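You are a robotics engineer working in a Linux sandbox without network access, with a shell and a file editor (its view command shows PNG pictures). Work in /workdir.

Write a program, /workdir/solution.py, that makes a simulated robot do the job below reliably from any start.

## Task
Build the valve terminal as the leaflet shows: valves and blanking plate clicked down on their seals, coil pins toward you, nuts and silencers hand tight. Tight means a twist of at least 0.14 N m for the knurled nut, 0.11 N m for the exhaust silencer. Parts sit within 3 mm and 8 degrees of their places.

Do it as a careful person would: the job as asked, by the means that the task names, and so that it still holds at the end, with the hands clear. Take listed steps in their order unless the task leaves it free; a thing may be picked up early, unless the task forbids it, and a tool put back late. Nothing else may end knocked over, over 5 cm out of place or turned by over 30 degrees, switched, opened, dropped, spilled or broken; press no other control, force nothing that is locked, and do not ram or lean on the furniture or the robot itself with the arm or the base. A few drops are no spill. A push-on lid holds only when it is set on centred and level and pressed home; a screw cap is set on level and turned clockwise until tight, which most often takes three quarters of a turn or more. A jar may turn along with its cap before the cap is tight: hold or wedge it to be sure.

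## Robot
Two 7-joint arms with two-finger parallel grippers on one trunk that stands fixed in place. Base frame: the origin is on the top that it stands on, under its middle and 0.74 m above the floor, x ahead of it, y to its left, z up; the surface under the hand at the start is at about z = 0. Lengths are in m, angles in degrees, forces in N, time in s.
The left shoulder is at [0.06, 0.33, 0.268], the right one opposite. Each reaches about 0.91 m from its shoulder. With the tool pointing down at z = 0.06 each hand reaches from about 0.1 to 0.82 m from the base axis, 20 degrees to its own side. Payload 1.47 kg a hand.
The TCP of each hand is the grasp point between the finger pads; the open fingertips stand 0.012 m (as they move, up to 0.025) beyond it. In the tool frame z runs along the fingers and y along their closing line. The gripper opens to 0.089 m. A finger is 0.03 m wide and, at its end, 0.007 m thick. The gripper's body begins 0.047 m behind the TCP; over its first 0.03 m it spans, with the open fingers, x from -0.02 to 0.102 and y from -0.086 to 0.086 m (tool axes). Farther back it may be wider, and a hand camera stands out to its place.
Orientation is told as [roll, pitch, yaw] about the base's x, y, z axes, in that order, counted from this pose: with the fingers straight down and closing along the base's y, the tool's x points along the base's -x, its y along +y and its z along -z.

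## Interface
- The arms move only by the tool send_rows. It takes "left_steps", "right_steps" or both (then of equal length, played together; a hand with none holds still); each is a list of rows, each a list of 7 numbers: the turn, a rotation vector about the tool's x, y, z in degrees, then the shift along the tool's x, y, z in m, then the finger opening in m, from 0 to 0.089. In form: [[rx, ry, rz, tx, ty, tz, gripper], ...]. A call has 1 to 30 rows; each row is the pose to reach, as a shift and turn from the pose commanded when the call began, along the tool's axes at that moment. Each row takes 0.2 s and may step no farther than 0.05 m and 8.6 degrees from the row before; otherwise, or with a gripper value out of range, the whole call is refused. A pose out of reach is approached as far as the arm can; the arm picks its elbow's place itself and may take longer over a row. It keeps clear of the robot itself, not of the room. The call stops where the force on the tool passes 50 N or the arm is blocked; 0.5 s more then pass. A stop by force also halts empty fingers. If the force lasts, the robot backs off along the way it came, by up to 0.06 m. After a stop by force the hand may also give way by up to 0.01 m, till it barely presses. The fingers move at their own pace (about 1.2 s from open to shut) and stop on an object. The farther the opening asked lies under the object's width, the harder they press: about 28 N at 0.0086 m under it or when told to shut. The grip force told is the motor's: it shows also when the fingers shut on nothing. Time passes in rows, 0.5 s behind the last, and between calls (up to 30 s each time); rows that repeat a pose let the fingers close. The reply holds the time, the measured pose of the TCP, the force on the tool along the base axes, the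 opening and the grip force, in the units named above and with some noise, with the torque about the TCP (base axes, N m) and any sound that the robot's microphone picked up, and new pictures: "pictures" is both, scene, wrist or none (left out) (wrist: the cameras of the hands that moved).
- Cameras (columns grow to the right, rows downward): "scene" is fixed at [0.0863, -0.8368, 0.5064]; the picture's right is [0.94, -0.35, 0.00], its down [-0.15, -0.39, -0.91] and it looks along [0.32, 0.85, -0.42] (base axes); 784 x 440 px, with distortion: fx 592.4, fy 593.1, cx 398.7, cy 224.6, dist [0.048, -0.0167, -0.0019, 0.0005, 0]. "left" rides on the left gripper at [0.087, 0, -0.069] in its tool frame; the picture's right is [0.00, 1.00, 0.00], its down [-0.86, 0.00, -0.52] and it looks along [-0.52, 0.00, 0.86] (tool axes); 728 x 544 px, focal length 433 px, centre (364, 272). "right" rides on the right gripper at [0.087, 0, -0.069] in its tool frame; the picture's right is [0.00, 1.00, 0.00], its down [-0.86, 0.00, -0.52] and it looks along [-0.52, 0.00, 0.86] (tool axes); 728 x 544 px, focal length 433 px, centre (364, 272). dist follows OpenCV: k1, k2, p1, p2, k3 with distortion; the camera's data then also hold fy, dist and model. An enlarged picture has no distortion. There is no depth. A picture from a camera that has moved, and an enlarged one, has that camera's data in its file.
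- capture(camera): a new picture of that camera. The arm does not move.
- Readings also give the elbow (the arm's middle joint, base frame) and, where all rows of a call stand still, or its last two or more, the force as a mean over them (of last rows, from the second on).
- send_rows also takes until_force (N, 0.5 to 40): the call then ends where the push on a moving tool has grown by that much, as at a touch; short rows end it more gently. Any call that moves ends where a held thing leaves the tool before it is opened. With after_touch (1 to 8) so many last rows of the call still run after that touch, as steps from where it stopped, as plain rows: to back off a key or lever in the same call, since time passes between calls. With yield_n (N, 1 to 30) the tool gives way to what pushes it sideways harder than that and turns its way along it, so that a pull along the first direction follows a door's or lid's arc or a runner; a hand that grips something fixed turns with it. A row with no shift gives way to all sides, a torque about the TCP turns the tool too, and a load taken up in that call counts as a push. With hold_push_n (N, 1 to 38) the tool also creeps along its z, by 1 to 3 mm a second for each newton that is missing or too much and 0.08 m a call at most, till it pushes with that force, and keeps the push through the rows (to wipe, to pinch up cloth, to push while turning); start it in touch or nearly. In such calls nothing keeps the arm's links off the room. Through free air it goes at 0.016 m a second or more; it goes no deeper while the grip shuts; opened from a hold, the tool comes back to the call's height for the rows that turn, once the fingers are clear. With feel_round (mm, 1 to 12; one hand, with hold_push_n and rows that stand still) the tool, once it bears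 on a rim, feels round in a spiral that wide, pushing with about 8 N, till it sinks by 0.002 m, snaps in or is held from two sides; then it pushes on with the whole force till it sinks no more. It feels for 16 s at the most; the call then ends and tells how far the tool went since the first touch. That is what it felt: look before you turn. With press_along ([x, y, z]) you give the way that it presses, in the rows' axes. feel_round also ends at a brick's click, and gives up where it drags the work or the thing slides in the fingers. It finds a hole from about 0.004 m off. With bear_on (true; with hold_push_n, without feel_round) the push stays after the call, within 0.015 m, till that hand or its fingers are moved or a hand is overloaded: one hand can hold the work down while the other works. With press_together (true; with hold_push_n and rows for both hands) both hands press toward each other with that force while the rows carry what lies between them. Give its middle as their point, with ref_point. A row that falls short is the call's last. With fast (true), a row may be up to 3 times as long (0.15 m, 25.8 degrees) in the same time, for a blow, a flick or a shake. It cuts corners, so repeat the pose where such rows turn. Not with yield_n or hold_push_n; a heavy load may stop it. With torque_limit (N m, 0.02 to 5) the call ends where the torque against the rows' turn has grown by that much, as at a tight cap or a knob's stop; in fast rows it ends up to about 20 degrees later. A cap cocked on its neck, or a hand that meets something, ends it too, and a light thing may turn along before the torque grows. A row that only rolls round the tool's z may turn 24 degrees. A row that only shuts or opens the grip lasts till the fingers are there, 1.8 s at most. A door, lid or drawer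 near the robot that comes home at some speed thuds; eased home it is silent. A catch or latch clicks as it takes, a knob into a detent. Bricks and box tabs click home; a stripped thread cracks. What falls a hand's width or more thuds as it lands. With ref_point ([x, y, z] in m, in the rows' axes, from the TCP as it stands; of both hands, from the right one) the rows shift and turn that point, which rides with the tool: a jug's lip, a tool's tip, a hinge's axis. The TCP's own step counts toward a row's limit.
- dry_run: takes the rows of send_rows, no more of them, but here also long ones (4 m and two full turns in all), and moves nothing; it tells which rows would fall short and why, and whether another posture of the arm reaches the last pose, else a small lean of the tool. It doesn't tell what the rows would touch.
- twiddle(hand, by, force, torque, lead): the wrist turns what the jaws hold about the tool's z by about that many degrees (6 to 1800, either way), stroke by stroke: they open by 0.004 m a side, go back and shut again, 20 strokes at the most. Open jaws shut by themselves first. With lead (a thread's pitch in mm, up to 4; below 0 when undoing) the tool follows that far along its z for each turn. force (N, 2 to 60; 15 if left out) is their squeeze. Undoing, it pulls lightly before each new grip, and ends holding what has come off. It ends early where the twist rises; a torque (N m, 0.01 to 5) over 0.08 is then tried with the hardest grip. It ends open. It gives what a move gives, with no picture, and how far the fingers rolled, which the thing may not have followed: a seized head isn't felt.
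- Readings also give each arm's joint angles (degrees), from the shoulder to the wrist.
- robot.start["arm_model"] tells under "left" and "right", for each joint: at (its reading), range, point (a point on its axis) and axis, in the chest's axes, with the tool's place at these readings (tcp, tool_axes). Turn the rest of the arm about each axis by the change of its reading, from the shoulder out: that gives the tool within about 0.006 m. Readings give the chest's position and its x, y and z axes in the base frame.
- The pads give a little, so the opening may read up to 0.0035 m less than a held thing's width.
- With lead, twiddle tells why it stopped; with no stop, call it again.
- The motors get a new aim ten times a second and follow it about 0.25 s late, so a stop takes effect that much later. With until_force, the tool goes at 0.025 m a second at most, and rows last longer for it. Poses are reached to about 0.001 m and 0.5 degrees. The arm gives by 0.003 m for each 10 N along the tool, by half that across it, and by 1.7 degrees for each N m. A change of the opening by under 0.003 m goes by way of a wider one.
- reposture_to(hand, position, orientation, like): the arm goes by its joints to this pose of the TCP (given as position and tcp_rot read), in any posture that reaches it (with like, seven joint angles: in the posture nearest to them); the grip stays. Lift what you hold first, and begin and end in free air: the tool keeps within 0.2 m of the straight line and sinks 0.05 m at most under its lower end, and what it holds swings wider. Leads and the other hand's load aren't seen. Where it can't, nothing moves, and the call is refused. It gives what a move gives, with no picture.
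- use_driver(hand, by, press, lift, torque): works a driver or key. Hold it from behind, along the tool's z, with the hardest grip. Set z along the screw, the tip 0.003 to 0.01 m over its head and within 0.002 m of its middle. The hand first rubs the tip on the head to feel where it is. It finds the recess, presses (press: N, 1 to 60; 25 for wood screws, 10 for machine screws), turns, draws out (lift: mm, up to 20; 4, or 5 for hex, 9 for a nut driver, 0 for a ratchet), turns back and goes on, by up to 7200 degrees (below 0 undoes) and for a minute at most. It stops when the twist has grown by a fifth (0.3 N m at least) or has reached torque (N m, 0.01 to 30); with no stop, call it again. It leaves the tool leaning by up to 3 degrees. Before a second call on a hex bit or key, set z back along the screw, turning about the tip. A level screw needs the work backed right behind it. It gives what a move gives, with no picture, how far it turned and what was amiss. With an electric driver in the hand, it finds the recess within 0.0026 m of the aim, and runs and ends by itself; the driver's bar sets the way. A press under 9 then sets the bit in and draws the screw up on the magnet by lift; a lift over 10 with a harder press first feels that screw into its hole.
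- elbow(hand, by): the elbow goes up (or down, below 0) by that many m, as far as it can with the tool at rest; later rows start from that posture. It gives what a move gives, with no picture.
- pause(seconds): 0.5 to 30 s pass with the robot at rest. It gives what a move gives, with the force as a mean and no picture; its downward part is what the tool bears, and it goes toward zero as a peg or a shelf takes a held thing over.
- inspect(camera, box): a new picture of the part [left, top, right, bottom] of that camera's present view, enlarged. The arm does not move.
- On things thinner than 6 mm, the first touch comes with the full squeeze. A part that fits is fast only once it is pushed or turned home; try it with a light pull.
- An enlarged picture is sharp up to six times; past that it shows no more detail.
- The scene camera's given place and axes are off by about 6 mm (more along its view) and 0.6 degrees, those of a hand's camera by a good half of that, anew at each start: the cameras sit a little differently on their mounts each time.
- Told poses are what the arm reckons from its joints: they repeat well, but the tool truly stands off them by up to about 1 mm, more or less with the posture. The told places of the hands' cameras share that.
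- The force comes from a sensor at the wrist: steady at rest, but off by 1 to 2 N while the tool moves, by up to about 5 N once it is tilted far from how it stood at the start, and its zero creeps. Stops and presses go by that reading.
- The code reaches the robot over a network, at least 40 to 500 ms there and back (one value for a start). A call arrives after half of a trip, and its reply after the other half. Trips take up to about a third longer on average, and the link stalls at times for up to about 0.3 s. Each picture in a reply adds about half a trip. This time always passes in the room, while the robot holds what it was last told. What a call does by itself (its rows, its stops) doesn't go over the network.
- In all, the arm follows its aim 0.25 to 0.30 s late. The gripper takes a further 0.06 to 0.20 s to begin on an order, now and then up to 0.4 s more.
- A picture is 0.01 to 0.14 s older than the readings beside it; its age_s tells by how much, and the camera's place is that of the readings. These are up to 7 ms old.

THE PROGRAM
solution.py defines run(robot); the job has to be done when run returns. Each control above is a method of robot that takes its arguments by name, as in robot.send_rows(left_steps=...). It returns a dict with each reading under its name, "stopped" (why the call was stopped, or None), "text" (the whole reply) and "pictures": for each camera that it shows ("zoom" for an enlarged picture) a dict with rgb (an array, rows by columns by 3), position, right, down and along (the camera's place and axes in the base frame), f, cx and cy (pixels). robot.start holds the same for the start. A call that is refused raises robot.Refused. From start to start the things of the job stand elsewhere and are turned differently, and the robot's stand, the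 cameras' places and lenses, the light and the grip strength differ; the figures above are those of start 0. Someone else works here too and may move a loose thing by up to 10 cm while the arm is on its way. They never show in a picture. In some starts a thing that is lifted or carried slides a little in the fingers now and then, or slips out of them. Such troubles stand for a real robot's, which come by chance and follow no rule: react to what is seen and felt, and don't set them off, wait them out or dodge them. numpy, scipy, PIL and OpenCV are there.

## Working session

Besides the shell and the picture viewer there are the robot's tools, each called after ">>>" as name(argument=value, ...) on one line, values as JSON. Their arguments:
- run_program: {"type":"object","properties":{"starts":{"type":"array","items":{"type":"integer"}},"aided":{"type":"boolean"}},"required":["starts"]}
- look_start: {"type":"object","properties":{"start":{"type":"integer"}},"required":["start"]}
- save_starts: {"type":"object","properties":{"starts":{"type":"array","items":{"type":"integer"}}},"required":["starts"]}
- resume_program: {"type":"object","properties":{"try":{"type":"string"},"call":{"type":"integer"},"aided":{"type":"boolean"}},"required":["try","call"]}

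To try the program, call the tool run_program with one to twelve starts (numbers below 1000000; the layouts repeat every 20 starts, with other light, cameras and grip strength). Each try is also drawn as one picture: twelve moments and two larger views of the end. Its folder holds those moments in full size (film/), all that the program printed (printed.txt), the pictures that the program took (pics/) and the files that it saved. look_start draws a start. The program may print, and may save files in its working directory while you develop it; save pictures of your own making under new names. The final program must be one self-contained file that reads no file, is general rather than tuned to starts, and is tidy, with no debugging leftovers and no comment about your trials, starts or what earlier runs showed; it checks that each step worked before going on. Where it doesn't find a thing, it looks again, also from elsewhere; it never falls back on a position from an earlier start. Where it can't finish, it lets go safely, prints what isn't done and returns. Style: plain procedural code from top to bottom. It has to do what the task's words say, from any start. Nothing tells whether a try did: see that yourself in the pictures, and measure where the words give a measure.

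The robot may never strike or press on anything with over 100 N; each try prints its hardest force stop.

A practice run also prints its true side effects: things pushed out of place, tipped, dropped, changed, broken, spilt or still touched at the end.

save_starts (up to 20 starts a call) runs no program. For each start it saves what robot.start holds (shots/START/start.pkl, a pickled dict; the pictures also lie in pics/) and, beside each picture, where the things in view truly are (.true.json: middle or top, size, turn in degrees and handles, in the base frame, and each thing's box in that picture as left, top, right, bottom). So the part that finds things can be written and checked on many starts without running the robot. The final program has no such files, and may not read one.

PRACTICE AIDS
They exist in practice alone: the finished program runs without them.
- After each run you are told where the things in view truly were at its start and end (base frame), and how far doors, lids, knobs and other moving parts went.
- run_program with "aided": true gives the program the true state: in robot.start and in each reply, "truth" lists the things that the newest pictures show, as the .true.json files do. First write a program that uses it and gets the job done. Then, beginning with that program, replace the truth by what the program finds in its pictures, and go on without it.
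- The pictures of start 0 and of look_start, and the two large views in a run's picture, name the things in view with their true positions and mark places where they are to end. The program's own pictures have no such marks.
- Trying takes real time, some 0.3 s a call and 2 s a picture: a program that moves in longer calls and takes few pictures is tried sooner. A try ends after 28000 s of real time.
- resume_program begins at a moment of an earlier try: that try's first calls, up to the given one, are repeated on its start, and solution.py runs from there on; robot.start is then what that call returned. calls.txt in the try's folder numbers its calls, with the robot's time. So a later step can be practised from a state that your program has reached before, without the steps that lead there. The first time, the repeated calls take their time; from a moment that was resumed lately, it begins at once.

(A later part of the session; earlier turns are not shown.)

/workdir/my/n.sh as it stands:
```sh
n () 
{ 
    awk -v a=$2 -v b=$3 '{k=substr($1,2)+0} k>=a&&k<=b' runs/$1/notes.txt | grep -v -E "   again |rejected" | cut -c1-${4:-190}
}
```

View /workdir/my/t.png

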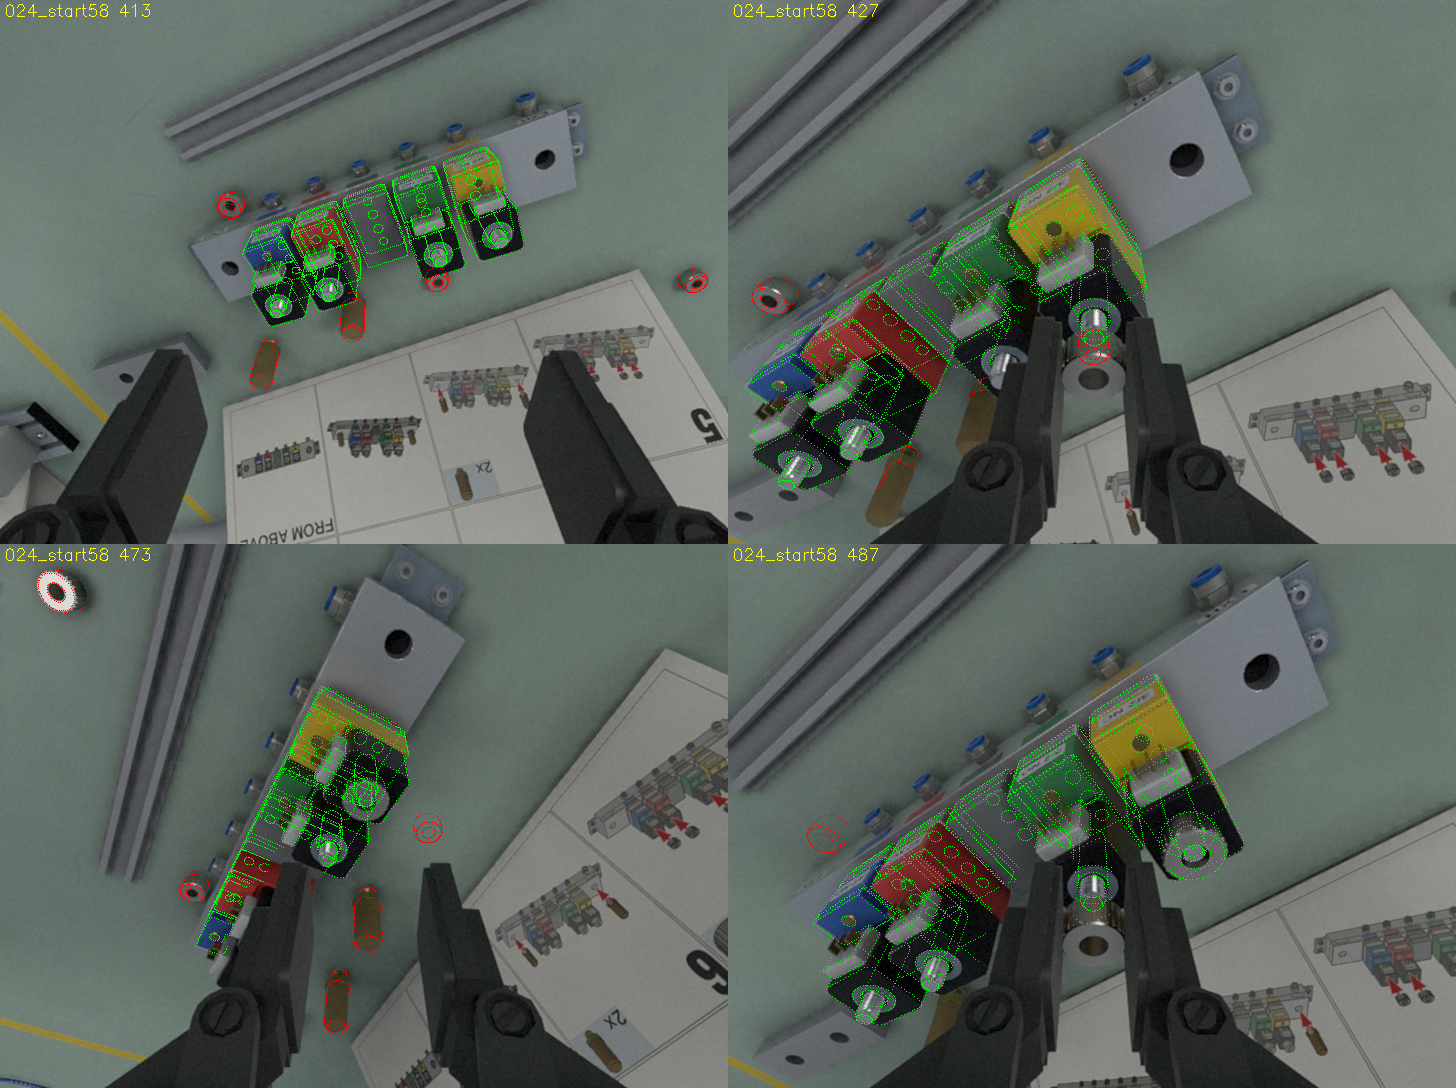

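```bash
cd /workdir; awk '$1>=484 && $1<=536' runs/024_start58/trace.txt | cut -c1-200; python3 my/show.py 024_start58 487 536 548 589; cat src/b_models.py
```

```text
484 853.9 right <392.5 -39.5 133.3 y-34> [0.05 0.31 -0.01] w 18.8 24.7 F [0.10 -0.30 -0.30] J [21, 2, 20, 132, -1, 46, -104] {} []
486 855.1 right <392.3 -39.4 133.2 y-34> [0.13 0.26 -0.32] w 18.8 25.0 F [0.00 -0.40 -0.30] J [21, 2, 20, 132, -1, 46, -104] {} []
488 857.5 right <392.2 -39.4 125.9 y-34> [0.03 0.26 7.4] w 18.8 25.4 F [0.20 -0.30 -0.50] J [21, 3, 20, 132, -1, 45, -104] {'until_force': 3.5} ["stopped in row 7 (right hand): the force on the tool c
489 858.8 right <393.3 -37.5 127.2 y-50> [-9.5 15.5 1.3] w 18.8 24.8 F [-2.1 -1.8 3.3] J [21, 3, 20, 131, -1, 45, -88] {'hold_push_n': 3, 'torque_limit': 0.07} ['stopped in row 4 (right hand): the tor
490 860.7 right <397.9 -39.8 125.7 y-49> [-1.3 4.6 5.2] w 26.4 4.7 F [-7.0 2.2 11.6] J [21, 4, 20, 131, -2, 45, -89] {'fast': True} []
491 862.4 right <398.5 -39.9 128.1 y-49> [-0.68 4.5 7.6] w 18.4 10.0 F [-9.9 0.20 18.1] J [21, 3, 20, 131, -1, 45, -90] {} []
492 863.4 right <399.9 -40.7 129.0 y-49> [0.72 3.7 9.1] w 18.4 10.3 F [1.3 -2.2 2.5] J [21, 3, 20, 131, -1, 45, -90] {'fast': True, 'torque_limit': 0.07} ['stopped in row 2 (right hand): the torque gr
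493 864.8 right <400.6 -40.1 126.9 y-54> [1.4 4.3 6.4] w 25.2 2.2 F [0.10 0.50 11.2] J [21, 4, 20, 131, -2, 45, -84] {'fast': True} []
495 872.3 right <398.6 -43.8 120.2 y-50> [-0.58 0.63 -0.32] w 23.2 0.0 F [0.00 -0.60 -0.10] J [20, 4, 20, 132, -2, 44, -88] {'fast': True} []
496 873.7 right <398.3 -43.9 120.0 y-50> [-0.88 0.53 -0.52] w 18.0 9.1 F [-1.3 -0.40 -0.10] J [20, 4, 20, 132, -2, 44, -88] {} []
497 876.4 right <398.9 -44.0 120.0 y130> [-0.28 0.43 0.11] w 18.0 8.5 F [-0.60 -0.80 0.10] J [27, 4, 14, 132, -2, 44, 92] {'fast': True, 'torque_limit': 0.07} []
498 879.6 right <398.8 -43.9 120.4 y-50> [-0.38 0.53 -0.12] w 23.6 0.0 F [0.20 -0.50 -0.30] J [20, 4, 21, 132, -2, 44, -88] {'fast': True} []
499 881.1 right <398.6 -43.9 120.2 y-50> [-0.58 0.53 -0.32] w 18.0 8.1 F [-1.0 -0.50 0.20] J [20, 4, 21, 132, -2, 44, -88] {} []
500 884.9 right <399.0 -44.4 119.2 y130> [-0.18 0.03 -0.69] w 18.0 8.1 F [0.30 -0.10 -0.30] J [26, 4, 14, 132, -1, 44, 91] {'fast': True, 'torque_limit': 0.07} []
501 889.0 right <398.6 -44.1 120.3 y-50> [-0.58 0.33 -0.22] w 23.6 0.0 F [0.10 -0.40 -0.10] J [19, 4, 21, 132, -2, 44, -88] {'fast': True} []
502 890.2 right <398.6 -44.2 120.4 y-50> [-0.58 0.23 -0.12] w 18.0 8.3 F [0.40 -0.60 0.00] J [19, 4, 21, 132, -2, 44, -88] {} []
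503 893.0 right <398.9 -44.1 119.8 y130> [-0.28 0.33 -0.09] w 18.0 8.2 F [0.70 -1.0 0.40] J [26, 4, 15, 132, -2, 44, 92] {'fast': True, 'torque_limit': 0.07} []
504 896.1 right <398.7 -44.0 120.5 y-50> [-0.48 0.43 -0.02] w 23.6 0.1 F [-0.10 -0.50 0.00] J [19, 4, 22, 132, -2, 44, -88] {'fast': True} []
505 897.5 right <398.5 -44.3 120.4 y-50> [-0.68 0.13 -0.12] w 18.0 8.6 F [-0.40 -0.50 0.10] J [19, 4, 22, 132, -2, 44, -88] {} []
506 901.0 right <398.9 -44.2 119.0 y130> [-0.28 0.23 -0.89] w 18.0 8.7 F [0.60 0.50 -0.10] J [25, 4, 15, 132, -1, 44, 91] {'fast': True, 'torque_limit': 0.07} []
507 905.0 right <398.7 -44.0 120.4 y-50> [-0.48 0.43 -0.12] w 23.6 0.1 F [0.00 -0.50 0.00] J [18, 4, 22, 132, -2, 44, -88] {'fast': True} []
508 906.3 right <398.7 -44.0 120.3 y-50> [-0.48 0.43 -0.22] w 18.0 8.6 F [0.00 -0.50 -0.10] J [18, 4, 22, 132, -2, 44, -88] {} []
509 909.1 right <399.2 -44.1 119.9 y130> [0.02 0.33 0.01] w 18.0 8.6 F [0.90 -0.30 0.10] J [25, 4, 15, 132, -2, 44, 92] {'fast': True, 'torque_limit': 0.07} []
510 912.2 right <399.1 -43.8 120.3 y-50> [-0.08 0.63 -0.22] w 23.6 0.0 F [-0.10 -0.40 0.00] J [18, 4, 22, 132, -2, 44, -88] {'fast': True} []
511 913.6 right <398.9 -44.0 120.1 y-50> [-0.28 0.43 -0.42] w 18.0 8.7 F [-0.10 -0.70 -0.20] J [18, 4, 22, 132, -2, 44, -88] {} []
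512 917.1 right <398.6 -44.6 119.1 y130> [-0.58 -0.17 -0.79] w 18.0 8.7 F [1.0 0.20 0.00] J [25, 4, 16, 132, -2, 44, 92] {'fast': True, 'torque_limit': 0.07} []
513 920.9 right <398.9 -44.5 120.1 y-50> [-0.28 -0.07 -0.42] w 23.6 0.1 F [0.20 -0.60 -0.20] J [18, 4, 22, 132, -2, 44, -88] {'fast': True} []
514 922.2 right <399.0 -44.5 120.1 y-50> [-0.18 -0.07 -0.42] w 18.0 8.5 F [0.40 -0.30 0.40] J [18, 4, 22, 132, -2, 44, -88] {} []
515 924.9 right <399.0 -44.4 119.7 y130> [-0.18 0.03 -0.19] w 18.0 8.0 F [0.00 -0.60 0.10] J [25, 4, 16, 132, -2, 44, 92] {'fast': True, 'torque_limit': 0.07} []
516 928.0 right <398.1 -44.3 119.8 y-50> [-1.1 0.13 -0.72] w 23.6 0.0 F [-0.10 -0.60 0.20] J [18, 4, 23, 132, -2, 44, -88] {'fast': True} []
517 929.2 right <398.8 -44.0 121.0 y-50> [-0.38 0.43 0.48] w 18.0 8.2 F [0.70 0.00 1.3] J [18, 4, 23, 132, -2, 44, -88] {} []
518 931.9 right <399.2 -44.3 120.3 y130> [0.02 0.13 0.41] w 18.0 8.3 F [0.80 -0.70 0.20] J [24, 4, 16, 132, -2, 44, 92] {'fast': True, 'torque_limit': 0.07} []
519 935.0 right <399.3 -43.6 120.8 y-50> [0.12 0.83 0.28] w 23.6 0.0 F [-0.10 -0.60 -0.30] J [18, 4, 23, 132, -2, 44, -88] {'fast': True} []
520 936.2 right <399.2 -43.8 120.6 y-50> [0.02 0.63 0.08] w 18.0 8.5 F [0.00 -0.60 0.00] J [18, 4, 23, 132, -2, 44, -88] {} []
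521 938.9 right <399.2 -44.0 120.0 y130> [0.02 0.43 0.11] w 18.0 8.5 F [-0.20 -0.30 -0.30] J [24, 4, 16, 132, -2, 44, 92] {'fast': True, 'torque_limit': 0.07} []
522 942.2 right <399.1 -43.5 120.5 y-50> [-0.08 0.93 -0.02] w 23.6 0.0 F [0.00 -0.40 -0.20] J [17, 4, 23, 132, -2, 44, -88] {'fast': True} []
523 943.5 right <399.0 -43.5 120.3 y-50> [-0.18 0.93 -0.22] w 18.0 8.3 F [0.20 -0.60 0.20] J [17, 4, 23, 132, -2, 44, -88] {} []
524 946.5 right <399.4 -43.8 119.7 y130> [0.22 0.63 -0.19] w 18.0 8.7 F [0.70 -0.90 0.10] J [24, 4, 16, 132, -2, 44, 92] {'fast': True, 'torque_limit': 0.07} []
525 949.8 right <399.0 -43.6 120.5 y-50> [-0.18 0.83 -0.02] w 23.6 0.0 F [-0.10 -0.50 -0.10] J [17, 4, 23, 132, -2, 44, -88] {'fast': True} []
526 951.3 right <399.2 -43.7 120.5 y-50> [0.02 0.73 -0.02] w 18.0 8.0 F [0.00 -0.50 0.10] J [17, 4, 23, 132, -2, 44, -88] {} []
527 954.3 right <399.3 -43.9 119.9 y130> [0.12 0.53 0.01] w 18.0 7.9 F [-0.20 -0.60 -0.10] J [24, 4, 16, 132, -2, 44, 92] {'fast': True, 'torque_limit': 0.07} []
528 957.4 right <399.1 -43.8 120.5 y-50> [-0.08 0.63 -0.02] w 23.6 0.0 F [0.00 -0.40 0.00] J [17, 4, 23, 132, -2, 44, -89] {'fast': True} []
529 958.9 right <398.9 -43.8 120.5 y-50> [-0.28 0.63 -0.02] w 18.0 8.2 F [-0.50 -0.10 0.30] J [17, 4, 23, 132, -2, 44, -88] {} []
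530 961.2 right <399.6 -44.1 120.0 y-170> [0.42 0.33 0.11] w 18.0 8.5 F [0.10 -0.30 -0.20] J [22, 4, 18, 132, -2, 44, 32] {'fast': True, 'torque_limit': 0.07} ['stopped in row 9 (right hand): the torq
531 963.5 right <399.2 -45.5 119.9 y-55> [0.02 -1.1 -0.62] w 23.6 0.1 F [0.00 -0.40 -0.20] J [17, 4, 23, 132, -2, 44, -84] {'fast': True} []
533 976.5 right <399.2 -45.4 120.9 y-76> [0.00 0.00 0.00] w 31.2 0.1 F [0.10 -0.40 -0.20] J [18, 4, 22, 132, -2, 45, -62] {} []
534 977.8 right <399.3 -45.0 141.4 y-76> [0.11 0.37 0.50] w 31.2 0.2 F [-0.10 -0.60 -0.40] J [18, 2, 22, 130, -1, 48, -63] {} []
535 979.1 right <399.2 -45.2 185.7 y-76> [0.03 0.09 -0.20] w 31.2 0.0 F [-0.10 -0.60 -0.40] J [18, -2, 22, 127, 1, 56, -65] {} []
PITCH = 36.0
DECK = 30.0
RACK = 10.3
PORTS = [(3.4, x, k * PITCH) for k in range(-2, 3) for x in (-6, 6)] + [(6.9, 0, y) for y in (-122, 122)]
PINS = [(x, k * PITCH) for k in range(-2, 3) for x in (-17, 17)]
PIN_HOLES = [(3, 0, x, 0, -1) for x in (-17, 17)]

SHAPES = {
    "seal": make_shape(
        [slab(-24, 24, -15, 15, 0, 4.3, 2)],
        [(radius, z, x, 0, side) for radius, x in ((3, -17), (3.4, -6), (3.4, 6), (3, 17))
         for z, side in ((4.3, 1), (0, -1))]),
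    "blank": make_shape(
        [slab(-25, 25, -15, 15, 0, 9.8, 0.6), slab(-24.9, 24.9, -14.9, 14.9, 9.8, 17.6, 0.6)], PIN_HOLES),
    "valve": make_shape(
        [slab(-25, 25, -15, 15, 0, 10, 0.6), slab(-24.9, 24.9, -14.9, 14.9, 10, 29.7, 0.6),
         np.vstack([slab(-24.7, -6.7, -14.5, 14.5, 29.7, 32), slab(-24.7, -8.7, -14.5, 14.5, 34, 34)]),
         lathe([(5, 29.7), (5, 56), (4, 57)], 9), lathe([(4, 57), (4, 64.5), (3, 66)], 9)],
        [(2.9, 34.7, -17, 0, 1)]),
    "coil": make_shape(
        [slab(-14.9, 14.9, -13.9, 13.9, 0, 26.2, 2.4), slab(-21, -14.9, -9, 9, 7.5, 23)],
        [(8.5, 26.7, 0, 0, 1), (5.4, 26.7, 0, 0, 1), (5.4, 0, 0, 0, -1)],
        plain=[slab(-26, -21, -5.5, 5.5, 12, 18)]),
    "nut": make_shape(
        [lathe([(9.3, 0.3), (9.3, 10), (8.4, 11)])],
        [(radius, z, 0, 0, side) for radius in (8.5, 4.4) for z, side in ((11, 1), (0, -1))]),
    "silencer": make_shape(
        [lathe([(9.8, 16), (9.8, 49), (8, 52)]), lathe([(5, 0), (6.3, 1.5), (6.3, 10)])],
        plain=[lathe([(11, 10), (11, 16)])]),
    "manifold": make_shape(
        [slab(-28, 28, -140, 140, 0, DECK)], [(radius, DECK, x, y, 1) for radius, x, y in PORTS],
        plain=[lathe([(2.6, DECK), (2.6, 39), (1, 42)], x, y)[::4] for x, y in PINS]
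        + [slab(-41, -28, y - 8, y + 8, 4, 20) for y in (-72, -36, 0, 36, 72, 122)]
        + [slab(-22, 22, -162, 162, 0, 7)], spacing=6),
    "rack": make_shape([], plain=[slab(-16, 16, -148, 148, 0, RACK)]),
    "leaflet": make_shape([], plain=[np.vstack([slab(-2, 230, -214, 214, 0, 3), slab(165, 230, -214, 214, 3, 265)])]),
    "room": make_shape([], plain=[slab(355, 560, -700, 700, 0, 450), slab(155, 355, -700, -490, 0, 265),
                                  slab(76, 160, -640, -422, 0, 16), slab(90, 145, -640, -452, 16, 130)]),
    "robot": make_shape([], plain=[
        lathe([(50, 0), (50, 85)]), slab(-60, 72, -24, 24, 85, 123), np.vstack([circle(26, 120, -20), circle(26, 600, -160)]),
        *(lathe([(radius, 0), (radius, top)], 60, y) for radius, top in ((63, 12), (50, 330)) for y in (-330, 330))]),
}


# Points inside each part that show its colour from any side.
CORES = {kind: np.array(points, float) for kind, points in {
    "seal": list(itertools.product((-20, -11, 0, 11, 20), (-11, -6, 6, 11), (2.2,))),
    "blank": list(itertools.product((-20, -10, 0, 10, 20), (-10, 0, 10), (12, 17))),
    "valve": list(itertools.product((-20, -10, 0, 10, 20), (-10, 0, 10), (15, 25))),
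    "coil": list(itertools.product((-10, 0, 10), (-10, 0, 10), (4, 13, 22))),
    "nut": circle(6.6, 10.5, sides=12),
    "silencer": list(itertools.product((-5, 5), (-5, 5), (20, 27, 33, 39, 46))),
}.items()}
# Patches that tell a part's sides apart: a shade, whether the patch has it, and points just under its surface.
PATCHES = {
    "blank": [("dark", shade, np.vstack([circle(1.5, z, x, sides=8) for x in (-17, 17)]))
              for shade, z in ((True, 0.3), (False, 17.3))],
    "valve": [("grey", True, lathe([(3.7, 60), (3.7, 63), (2, 65.7)], 9))],
    "coil": [("dark", False, circle(7, 25.9)), ("dark", True, circle(7, 0.3)),
             ("grey", True, np.array([(x, y, z) for x in (-20.7, -19.5, -18) for y in (-8.7, -7, -2, 2, 7, 8.7)
                                      for z in (7.8, 10, 15, 20.5, 22.7)])),
             ("dark", True, np.array(list(itertools.product((-7, 0, 7), (-13.6, 13.6), (7, 13, 19)))))],
}
BLOB_SIZE = {"seal": 11, "blank": 11, "valve": 11, "coil": 10, "nut": 6, "silencer": 7}
SYMMETRY = {"seal": 180, "blank": 180, "valve": 360, "coil": 360, "nut": 1, "silencer": 1}
# The move that turns over a part that looks the same either way up.
OVER = {"seal": shift(z=4.3) @ turn(x=180), "nut": shift(z=11) @ turn(x=180)}
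# The ways in which each part can lie, as turns from upright.
LYING = {"seal": [], "nut": [(0, 90)], "silencer": [(0, 91)], "blank": [(90, 0), (0, 90), (180, 0)],
         "coil": [(90, 0), (-90, 0), (0, 90), (0, -90), (0, -50), (180, 0)],
         "valve": [(90, 0), (-90, 0), (0, 90), (0, -90), (0, -134), (108, 0), (-108, 0)]}
ASKEW = [(angle * x, angle * y) for angle, ways in ((12, 3), (35, 8), (60, 8), (85, 12), (110, 12), (140, 8), (168, 3))
         for x, y, _ in circle(1, 0, sides=ways)]


def resting(kind, tilt=(0, 0), z=0.0):
    pose = turn(*tilt)
    return shift(z=z - apply(pose, SHAPES[kind]["edges"][:, :3])[:, 2].min()) @ pose


def all_rests(kind):
    return [resting(kind, tilt) for tilt in [(0, 0)] + LYING[kind]] + [shift(z=RACK)]


def core_of(kind, pose):
    return apply(pose @ OVER[kind] if kind in OVER and lean(pose) > 120 else pose, CORES[kind])


def middle_of(kind, pose):
    return core_of(kind, pose).mean(0)


def twin(kind, pose, like):
    """Of the poses that the part's symmetry makes the same, the one that is turned least from another."""
    flips = [np.eye(4)] + ([OVER[kind]] if kind in OVER else [])
    return min((pose @ flip @ turn(z=angle) for flip in flips for angle in range(0, 360, SYMMETRY[kind])),
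               key=lambda other: angle_between(other, like))


def in_line(kind, pose, seat, height):
    """Whether a part in this pose lines up with the seat, at most so high above it."""
    pose = twin(kind, pose, seat)
    return apart(pose, seat) < 2.2 and angle_between(pose, seat) < 5.5 and -3 < (pose - seat)[2, 3] < height


def tip_reach(width):
    """How far the fingertips stand beyond the TCP: the fingers swing on arcs."""
    return np.sqrt(54.7 ** 2 - (width / 2 - 9) ** 2) - 29.5


def gripper_boxes(width):
    """The hand as boxes in the tool frame: rows of x, y and z ranges. The fingers come first."""
    tip, pad = tip_reach(width), width / 2
    finger = [(15, pad, pad + 7, tip - 55, tip), (12, pad, pad + 12.5, tip - 55, tip - 11),
              (15, pad, pad + 17, tip - 65, tip - 39), (8, pad, pad + 32, tip - 70, tip - 50),
              (6, pad, pad + 49, tip - 90, tip - 62)]
    boxes = [[(-x, x), sorted((side * y0, side * y1)), (z0, z1)] for x, y0, y1, z0, z1 in finger for side in (-1, 1)]
    return np.array(boxes + [
        [(-26, 26), (-52, 52), (-80, -44)], [(-40, 40), (-54, 54), (-150, -80)], [(-62, 0), (-22, 22), (-127, -83)],
        [(62, 112), (-24, 24), (-105, -60)], [(0, 90), (-10, 10), (-134, -85)],
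        [(-48, 48), (-48, 48), (-220, -150)], [(-55, 55), (-55, 55), (-320, -220)]], float)


def finger_shape(width):
    solids = [slab(*box.ravel()) for box in gripper_boxes(width)[:8]]
    return {"solids": solids, "planes": [planes_of(corners) for corners in solids]}
```

View /workdir/my/t.png

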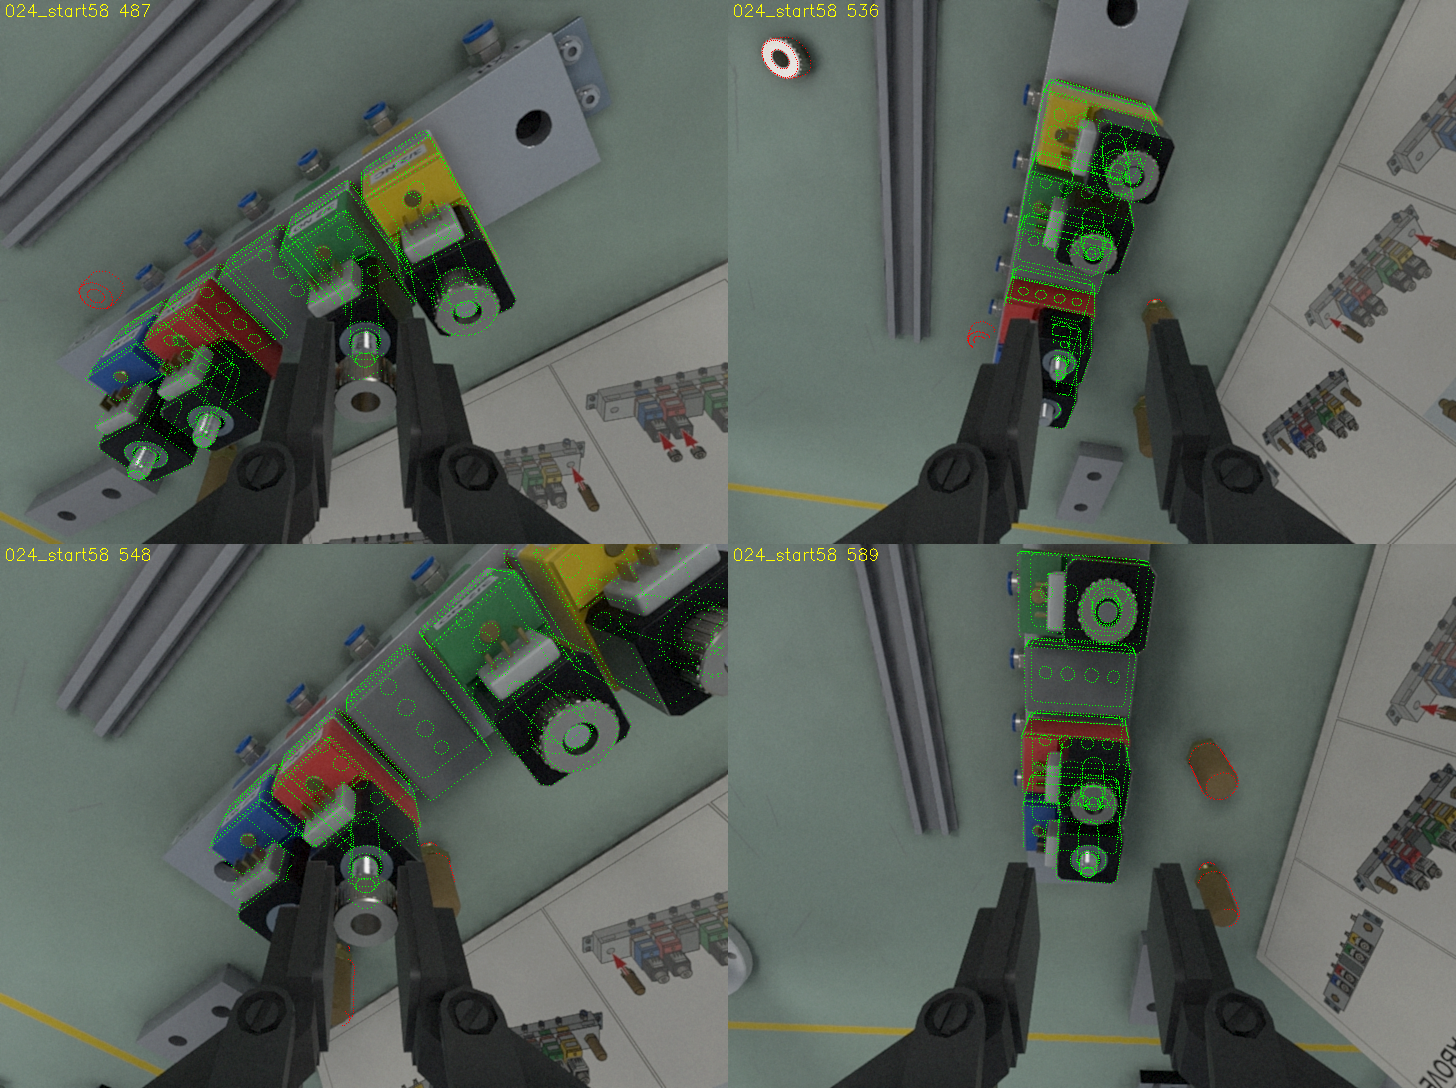

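```bash
cd /workdir; cat src/g_plan.py
```

```text
# ---------------------------------------------------------------- choosing a grasp

ENDS, FLANKS, FACES = [turn(z=90), turn(z=270)], [turn(), turn(z=180)], [turn(x=90), turn(x=-90)]
ALL_ROUND = [turn(z=angle) for angle in range(0, 360, 20)]
# Point between the pads, turns of the hand about the part, width, how far the tips pass the point, drawback.
HOLDS = {
    "seal": [((0, 0, 2.2), ENDS, 48, 5.5, 0), ((0, 0, 2.2), ENDS, 48, 1.4, 3), ((0, 0, 2.2), FLANKS, 30, 1.2, 6)],
    "blank": [((0, 0, 9), ENDS, 50, 6, 0), ((0, 0, 9), FLANKS, 30, 6, 4)],
    "valve": [((0, 0, 18), ENDS, 50, 13, 0), ((0, 0, 18), ENDS, 50, 4, 2), ((0, 0, 18), FLANKS, 30, 10, 4),
              ((9, 0, 48), ALL_ROUND, 10, 11, 10)],
    "coil": [((0, 0, 13), FLANKS, 28, 7, 0), ((0, 0, 15), FLANKS, 28, 0, 3), ((-3, 0, 21), ENDS, 36, 2.5, 8),
             ((0, 0, 13.3), FACES, 26.7, 7, 0)],
    "nut": [((0, 0, 5.5), ALL_ROUND, 18.6, 4, 0), ((0, 0, 5.5), ALL_ROUND, 18.6, 2.5, 2)],
    "silencer": [((0, 0, 40), ALL_ROUND, 19.6, 6, 0)],
}
# Heights above the seat at which a part is let go where the fingers have no room further down: it slides the rest.
SLIDES = {"seal": (4.5,), "coil": (0, 23)}
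PLAY = 10.0
# The drawbacks of putting a part down to take it anew, and of just moving it into the open to look at it again.
REGRASP, ROUGH = 16.0, 55.0


def grasps(kind, pose):
    """The ways to hold a part that lies so: the tool's pose in the part's frame, the width and a drawback."""
    for point, turns, width, depth, drawback in HOLDS[kind]:
        tips = gripper_boxes(width)[:2]
        for about, pitch in itertools.product(turns, range(-180, 180, 15)):
            facing = shift(*point) @ about @ turn(y=pitch)
            tilt = lean(pose @ facing)
            for aside in (0, -9, 9) if tilt < 76 and abs((pose @ facing)[2, 1]) < 0.35 else ():
                take = pose @ facing @ DOWN @ shift(aside, 0, depth - tip_reach(width))
                sunk = max(0, 0.7 - lowest(take, tips))
                if sunk < 0.1 + 5 * np.sin(np.radians(tilt)):
                    yield inverse(pose) @ shift(z=sunk) @ take, width, drawback + tilt / 8 + abs(aside) / 3 + sunk


def rough_grasps(kind, pose):
    """Grasps from straight above for a part that lies anyhow: it settles between the pads."""
    middle = middle_of(kind, pose)
    for angle, depth, aside in itertools.product(range(0, 360, 15), (min(7, middle[2] - 1), 0, -6), (0, -9, 9)):
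        facing = shift(*middle) @ turn(z=angle) @ DOWN @ shift(aside)
        skin = apply(inverse(facing) @ pose, SHAPES[kind]["skin"])
        across, caught = (skin[(np.abs(skin[:, 0]) < 16) & (skin[:, 2] < depth + more), 1] for more in (2, -2))
        if len(caught):
            width = np.ptp(across)
            take = facing @ shift(0, across.min() + width / 2, depth - tip_reach(width))
            unsure = 40 * (1 - np.abs((inverse(pose) @ take)[:3, 1]).max()) + 3 * (width - np.ptp(caught))
            yield inverse(pose) @ take, width, unsure + width / 8 - depth / 2 + abs(aside) / 3


def strain(hand, pose):
    """How awkward a pose is for the arm."""
    wrist = pose @ shift(z=-247)
    reach, squeeze = apart(wrist, SHOULDER[hand]), 220 - min(apart(wrist, shoulder) for shoulder in SHOULDER.values())
    return (max(0, abs(wrist_roll(hand, pose)) - 110) ** 2 / 300 + max(0, 290 - reach) ** 2 / 900
            + max(0, reach - 580) ** 2 / 300 + max(0, squeeze) ** 2 / 40)


def crowding(cloud, poses, width, opened):
    """A drawback that grows as the hand, open or shut on the part, comes near the obstacles at these poses."""
    boxes = np.vstack([gripper_boxes(width)[:2], gripper_boxes(opened)])
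    tips = lowest(poses[0], boxes[:2])
    cloud = cloud[cloud[:, 2] > tips - 0.5]
    room = np.inf if lowest(poses[0], boxes[4:]) > 2 and tips > -2 else -np.inf
    for pose in poses:
        if room > -1:
            room = min(room, clearance(cloud, pose, boxes))
    return max(0, 5 - room) ** 2 if room > -1 else np.inf


def stand_off(pose, width):
    """The pose from which the hand looks at a part before it goes in: back along the fingers."""
    back = pose @ shift(z=-70)
    return shift(z=max(0, HEADROOM - lowest(back, gripper_boxes(width))) * (lean(pose @ DOWN) < 20)) @ back


def free_spots(cell, hand, part):
    """A few places on the bench, well apart and with room for the hand, where a part can be put down."""
    spots = apply(cell["manifold"], list(itertools.product(range(-150, 101, 25), range(-325, 401, 25), [0])))
    room, _ = cKDTree(obstacles(cell, part)[:, :2]).query(spots[:, :2])
    reach = np.linalg.norm(spots - SHOULDER[hand][:3, 3], axis=1)
    costs = np.maximum(0, 80 - room) ** 2 / 3 + np.linalg.norm(spots - part["pose"][:3, 3], axis=1) / 4 + abs(reach - 420)
    chosen = []
    for spot in spots[np.argsort(costs)][:60]:
        if all(np.linalg.norm(spot - other) > 70 for other in chosen):
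            chosen.append(spot)
    return [shift(*spot) for spot in chosen[:4]]


def releases(part, grasp):
    """How the part could be let go on the bench so that it comes to rest upright, or a step nearer to that.

    Gives a drawback, its pose in the fingers and its pose at rest: it may tip the last bit by itself.
    """
    kind, corners = part["kind"], SHAPES[part["kind"]]["edges"][:, :3]
    halfway = {"coil": [(0, 90)], "blank": [(90, 0), (-90, 0)], "valve": [(0, -90), (90, 0), (-90, 0)],
               "nut": [90 * grasp[:2, 1], -90 * grasp[:2, 1]]}.get(kind, [])
    balance = OVER[kind][:3, 3] / 2 if kind in OVER else CORES[kind].mean(0)
    for tilt, short in itertools.product([(0, 0)] + halfway * int(lean(part["pose"]) > 60), (0, -15, 15, -30, 30)):
        rest = resting(kind, tilt)
        axis = (rest @ grasp)[:3, 1]
        held, further = (turn(*(angle * axis)) @ rest for angle in (short, short + 12 * np.sign(short)))
        heights = [apply(pose, balance)[2] - apply(pose, corners)[:, 2].min() for pose in (held, further)]
        same = any(tilt) and rest[2, :3] @ part["pose"][2, :3] > 0.9
        if abs(axis[2]) < 0.1 and heights[1] >= heights[0] and lean(held @ grasp @ DOWN) < 76 and not same:
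            pivot = corners[apply(held, corners)[:, 2].argmin()]
            held = shift(*(apply(rest, pivot) - apply(held, pivot))) @ held
            yield REGRASP + lean(rest) / 6 + lean(held @ grasp @ DOWN) / 12 + abs(short) / 8, held, rest


def goals(cloud, part, plan, seat, spots):
    """Where this grasp can bring the part, with the drawback of each: to its seat or to a free spot."""
    kind, hand, grasp, width = part["kind"], plan["hand"], plan["grasp"], plan["width"]
    found = []
    if mountable(part, grasp):
        angles = range(0, 360, SYMMETRY[kind]) if SYMMETRY[kind] > 1 else [105 - wrist_roll(hand, seat @ grasp)]
        for angle, short in itertools.product(angles, SLIDES.get(kind, (0,))):
            goal = seat @ turn(z=angle)
            cost = short / 15 + crowding(cloud, [shift(z=short) @ goal @ grasp], width, width + 7) / 20
            found.append((cost, {"goal": goal, "rest": goal, "short": short, "direct": True}))
    for (cost, held, rest), spot in itertools.product(releases(part, grasp), spots):
        for roll in (0,) if lean(held @ grasp @ DOWN) < 20 else range(-120, 121, 60):
            at = spot @ turn(z=roll - wrist_roll(hand, spot @ held @ grasp))
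            leave = at @ held @ grasp
            found.append((cost + crowding(cloud, [leave, leave @ shift(z=-65)], width, width + 30),
                          {"goal": at @ held, "rest": at @ rest, "short": 0, "direct": False}))
    roll = wrist_roll(hand, part["pose"] @ grasp)
    return sorted(((cost + strain(hand, end["goal"] @ grasp) + abs(roll - wrist_roll(hand, end["goal"] @ grasp)) / 300, end)
                   for cost, end in found if cost < np.inf), key=first)


def mountable(part, grasp):
    return lean(part["pose"]) < 5 and lean(grasp @ DOWN) < 1 and not (part["kind"] == "valve" and grasp[2, 3] > 50)


def same_take(a, b):
    return np.linalg.norm((a - b)[:3, 3]) < 12 and abs(a[:3, 1] @ b[:3, 1]) > 0.93 and a[:3, 2] @ b[:3, 2] > 0.98


def plans(cell, part, seat, failed):
    """The ways to take the part, each with its goals, the best first. A rough grasp has no goals."""
    kind, pose, cloud = part["kind"], part["pose"], obstacles(cell, part)
    spots = {hand: free_spots(cell, hand, part) for hand in SIDE}
    holds = [(*hold, anyhow) for hold in grasps(kind, pose) for anyhow in (False, True)]
    holds += [(*hold, True) for hold in rough_grasps(kind, pose)]
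    drafts = []
    for hand, (grasp, width, drawback, anyhow) in itertools.product(SIDE, holds):
        cost = drawback + ROUGH * anyhow + strain(hand, pose @ grasp) + parked(cell, hand)
        cost += 3 * sum(same_take(pose @ grasp, take) for take in failed) ** 3
        least = cost + REGRASP * (not anyhow and not mountable(part, grasp))
        plan = {"hand": hand, "grasp": grasp, "width": width, "rough": anyhow, "direct": False}
        drafts.append((least, len(drafts), cost, plan, None))
    heapq.heapify(drafts)
    while drafts and drafts[0][0] < 200:
        _, number, cost, plan, ends = heapq.heappop(drafts)
        if ends is not None:
            yield dict(plan, cost=cost), [end for _, end in ends]  #dbg yield plan, [end for _, end in ends]
            continue
        width, take, ends = plan["width"], pose @ plan["grasp"], []
        cost += crowding(cloud, [take, take @ shift(z=-30), stand_off(take, width + PLAY)], width, width + PLAY)
        if cost < np.inf and clearance(SHAPES[kind]["skin"], plan["grasp"], gripper_boxes(width + 3)) > -0.5:
            if not plan["rough"]:
                ends = goals(cloud, part, plan, seat, spots[plan["hand"]])
                cost += ends[0][0] if ends else np.inf
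            heapq.heappush(drafts, (cost, number, cost, plan, ends))


def choose_plan(cell, part, seat, failed):
    """The best plan that the arm can follow, or None."""
    cloud, refused = obstacles(cell, part), []
    for plan, ends in itertools.islice(plans(cell, part, seat, failed), 150):
        hand, take, boxes = plan["hand"], part["pose"] @ plan["grasp"], gripper_boxes(plan["width"] + PLAY)
        if any(hand == other and angle_between(take, pose) < 10 and apart(take, pose) < 6 for other, pose in refused):
            continue
        give_way(cell, hand)
        above = stand_off(take, plan["width"] + PLAY)
        for end in ends[:1] * 2 + [end for end in ends[1:4] if end["direct"] == ends[0]["direct"]] or [{}] * 2:
            way = route(hand, cell["aim"][hand], above, cloud, boxes) + [take]
            if end:
                leave = end["goal"] @ plan["grasp"]
                way += route(hand, above, shift(z=70) @ leave, cloud, boxes) + [leave]
            if in_reach(cell, hand, way):
                note("plan", hand, "rough" if plan["rough"] else "direct" if end["direct"] else "put down", plan["cost"], "w", plan["width"], part["pose"], take @ DOWN, *([leave @ DOWN, end["goal"], end["short"]] if end else []))  #dbg
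                return {**plan, **end}
            park(cell, hand)
        refused.append((hand, take))
    return None
```

```bash
cd /workdir; . my/n.sh; grep -E "=====|plan|first|twiddle|lowered|felt" runs/024_start54/notes.txt | sed -n '/== 14/,$p' | cut -c1-200
```

```text
#361 ===== 14 nut grey t 672.6 real 921
#370 plan left direct 4.0 w 18.6 <295.8 365.1 0.0 y-0> <295.8 365.1 26.7 y-60> <349.0 192.3 118.0 y-100> <349.0 192.3 91.3 y-40> 0
#386 lowered [0.35 -0.31 8.4] [0.90 0.10 -0.30]
#387 first 7.3 [1.5 0.60 2.2]
#422 twiddle 10 [fingers rolled: 1.0 strokes: 2 stopped: the twist at the wrist rose to the torque asked for] 28.3 <349.7 190.9 120.5 y125> <349.6 191.2 120.6 y114>
#426 ===== 15 nut grey t 828.9 real 1183
#427 plan left direct 18.5 w 18.6 <110.0 47.1 -0.0 y-0> <119.0 47.1 26.7 y180> <351.3 165.0 118.0 y-105> <348.9 156.3 91.3 y75> 0
#445 lowered [0.62 -0.54 7.7] [0.20 -0.10 0.40]
#446 first 6.8 [0.00 0.30 3.3]
#481 twiddle 10 [fingers rolled: 11.0 strokes: 2 stopped: the twist at the wrist rose to the torque asked for] 28.3 <349.6 154.9 120.5 y125> <349.4 154.8 119.9 y106>
#485 ===== 16 nut grey t 969.2 real 1420
#486 plan left direct 0.00 w 18.6 <274.9 -132.8 0.0 y-0> <274.9 -132.8 26.7 y-140> <348.9 84.3 118.0 y-115> <348.9 84.3 91.3 y25> 0
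#498 lowered [0.11 -0.51 7.4] [-0.30 0.00 -0.30]
#499 first 6.5 [0.20 0.50 2.9]
#534 twiddle 10 [fingers rolled: 30.0 strokes: 1] 28.8 <349.0 82.5 120.5 y125> <349.3 82.8 120.2 y95>
#539 twiddle 11 [fingers rolled: 1.0 strokes: 2 stopped: the twist at the wrist rose to the torque asked for] 28.3 <349.0 82.5 120.5 y125> <349.1 83.0 120.4 y118>
#543 ===== 17 nut grey t 1122.8 real 1666
#544 plan left direct 0.01 w 18.6 <448.3 402.1 0.0 y-0> <448.3 402.1 26.7 y-60> <348.9 48.3 118.0 y-119> <348.9 48.3 91.3 y-59> 0
#556 lowered [0.45 -0.91 7.7] [0.00 -0.50 0.20]
#557 first 6.6 [0.20 0.30 2.8]
#595 twiddle 11 [fingers rolled: 30.0 strokes: 1] 28.3 <349.2 46.6 120.6 y125> <349.3 46.5 119.9 y95>
#600 twiddle 12 [fingers rolled: 1.0 strokes: 2 stopped: the twist at the wrist rose to the torque asked for] 28.3 <349.2 46.6 120.6 y125> <349.5 47.0 120.1 y119>
#604 ===== 18 silencer brown t 1281.8 real 1948
#605 plan left put down 19.4 w 19.6 <127.1 -178.9 0.0 y-0> <131.8 -177.2 58.5 y20 l15> <262.8 -175.1 58.5 y112 l15> <264.7 -179.7 0.0 y92> 0
#617 lowered [0.77 -0.78 -0.05] [-0.10 -0.20 0.30]
#621 plan left direct 0.01 w 19.6 <264.7 -179.7 0.0 y92> <264.7 -179.7 59.2 y-148> <340.0 242.3 78.5 y-92> <340.0 242.3 19.3 y148> 0
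#637 lowered [1.0 -0.47 11.9] [-0.40 -0.20 0.20]
#638    > the left tool went since the first touch: [0.0021, 0.0023, -0.0001]
#638 felt [3.1 1.7 11.7]
#650 lowered [0.73 -0.59 11.8] [-0.10 0.00 0.10]
#651    > the left tool went since the first touch: [0.0014, 0.0024, -0.0002]
#651 felt [1.7 1.7 11.6]
#661 lowered [0.64 -0.58 11.6] [-0.40 0.40 -0.10]
#662    > the left tool went since the first touch: [0.001, 0.0025, -0.0002]
#662 felt [1.7 1.4 11.3]
#680 plan left direct 0.00 w 19.6 <270.0 -107.6 0.0 y-0> <270.0 -107.6 59.2 y-140> <340.0 242.3 78.5 y-92> <340.0 242.3 19.3 y48> 0
#698 lowered [0.72 -0.29 8.9] [-0.10 -0.10 0.00]
#699    > the left tool went since the first touch: [0.0, -0.0012, -0.0053] | stopped in row 3 (left hand): it sank and bears again, or is held from two sides; the commanded pose is now the measured o
#699 felt [0.49 -1.5 3.3]
#700 first 2.6 [1.0 6.0 0.60]
#717 twiddle 4 [fingers rolled: 11.0 strokes: 2 stopped: the twist at the wrist rose to the torque asked for] 29.3 <340.9 240.5 77.5 y125> <340.6 240.2 77.2 y108>
#721 ===== 19 silencer brown t 1542.2 real 2325
#724 plan right direct 2.4 w 19.6 <577.4 -170.8 0.0 y-0> <577.4 -170.8 59.2 y120> <339.8 -1.7 78.5 y-25> <339.8 -1.7 19.3 y-145> 0
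#740 lowered [0.74 -0.61 8.0] [1.1 1.0 -1.3]
#741    > the right tool went since the first touch: [0.0, -0.0001, -0.0001] | stopped in row 3 (right hand): it sank and bears again, or is held from two sides; the commanded pose is now the measured
#741 felt [1.2 -0.78 2.5]
#742 first 1.3 [-3.2 1.9 4.1]
#762 twiddle 5 [fingers rolled: 2.0 strokes: 2 stopped: the twist at the wrist rose to the torque asked for] 29.3 <341.4 -3.1 77.7 y-55> <340.3 -2.6 77.0 y-70>
```

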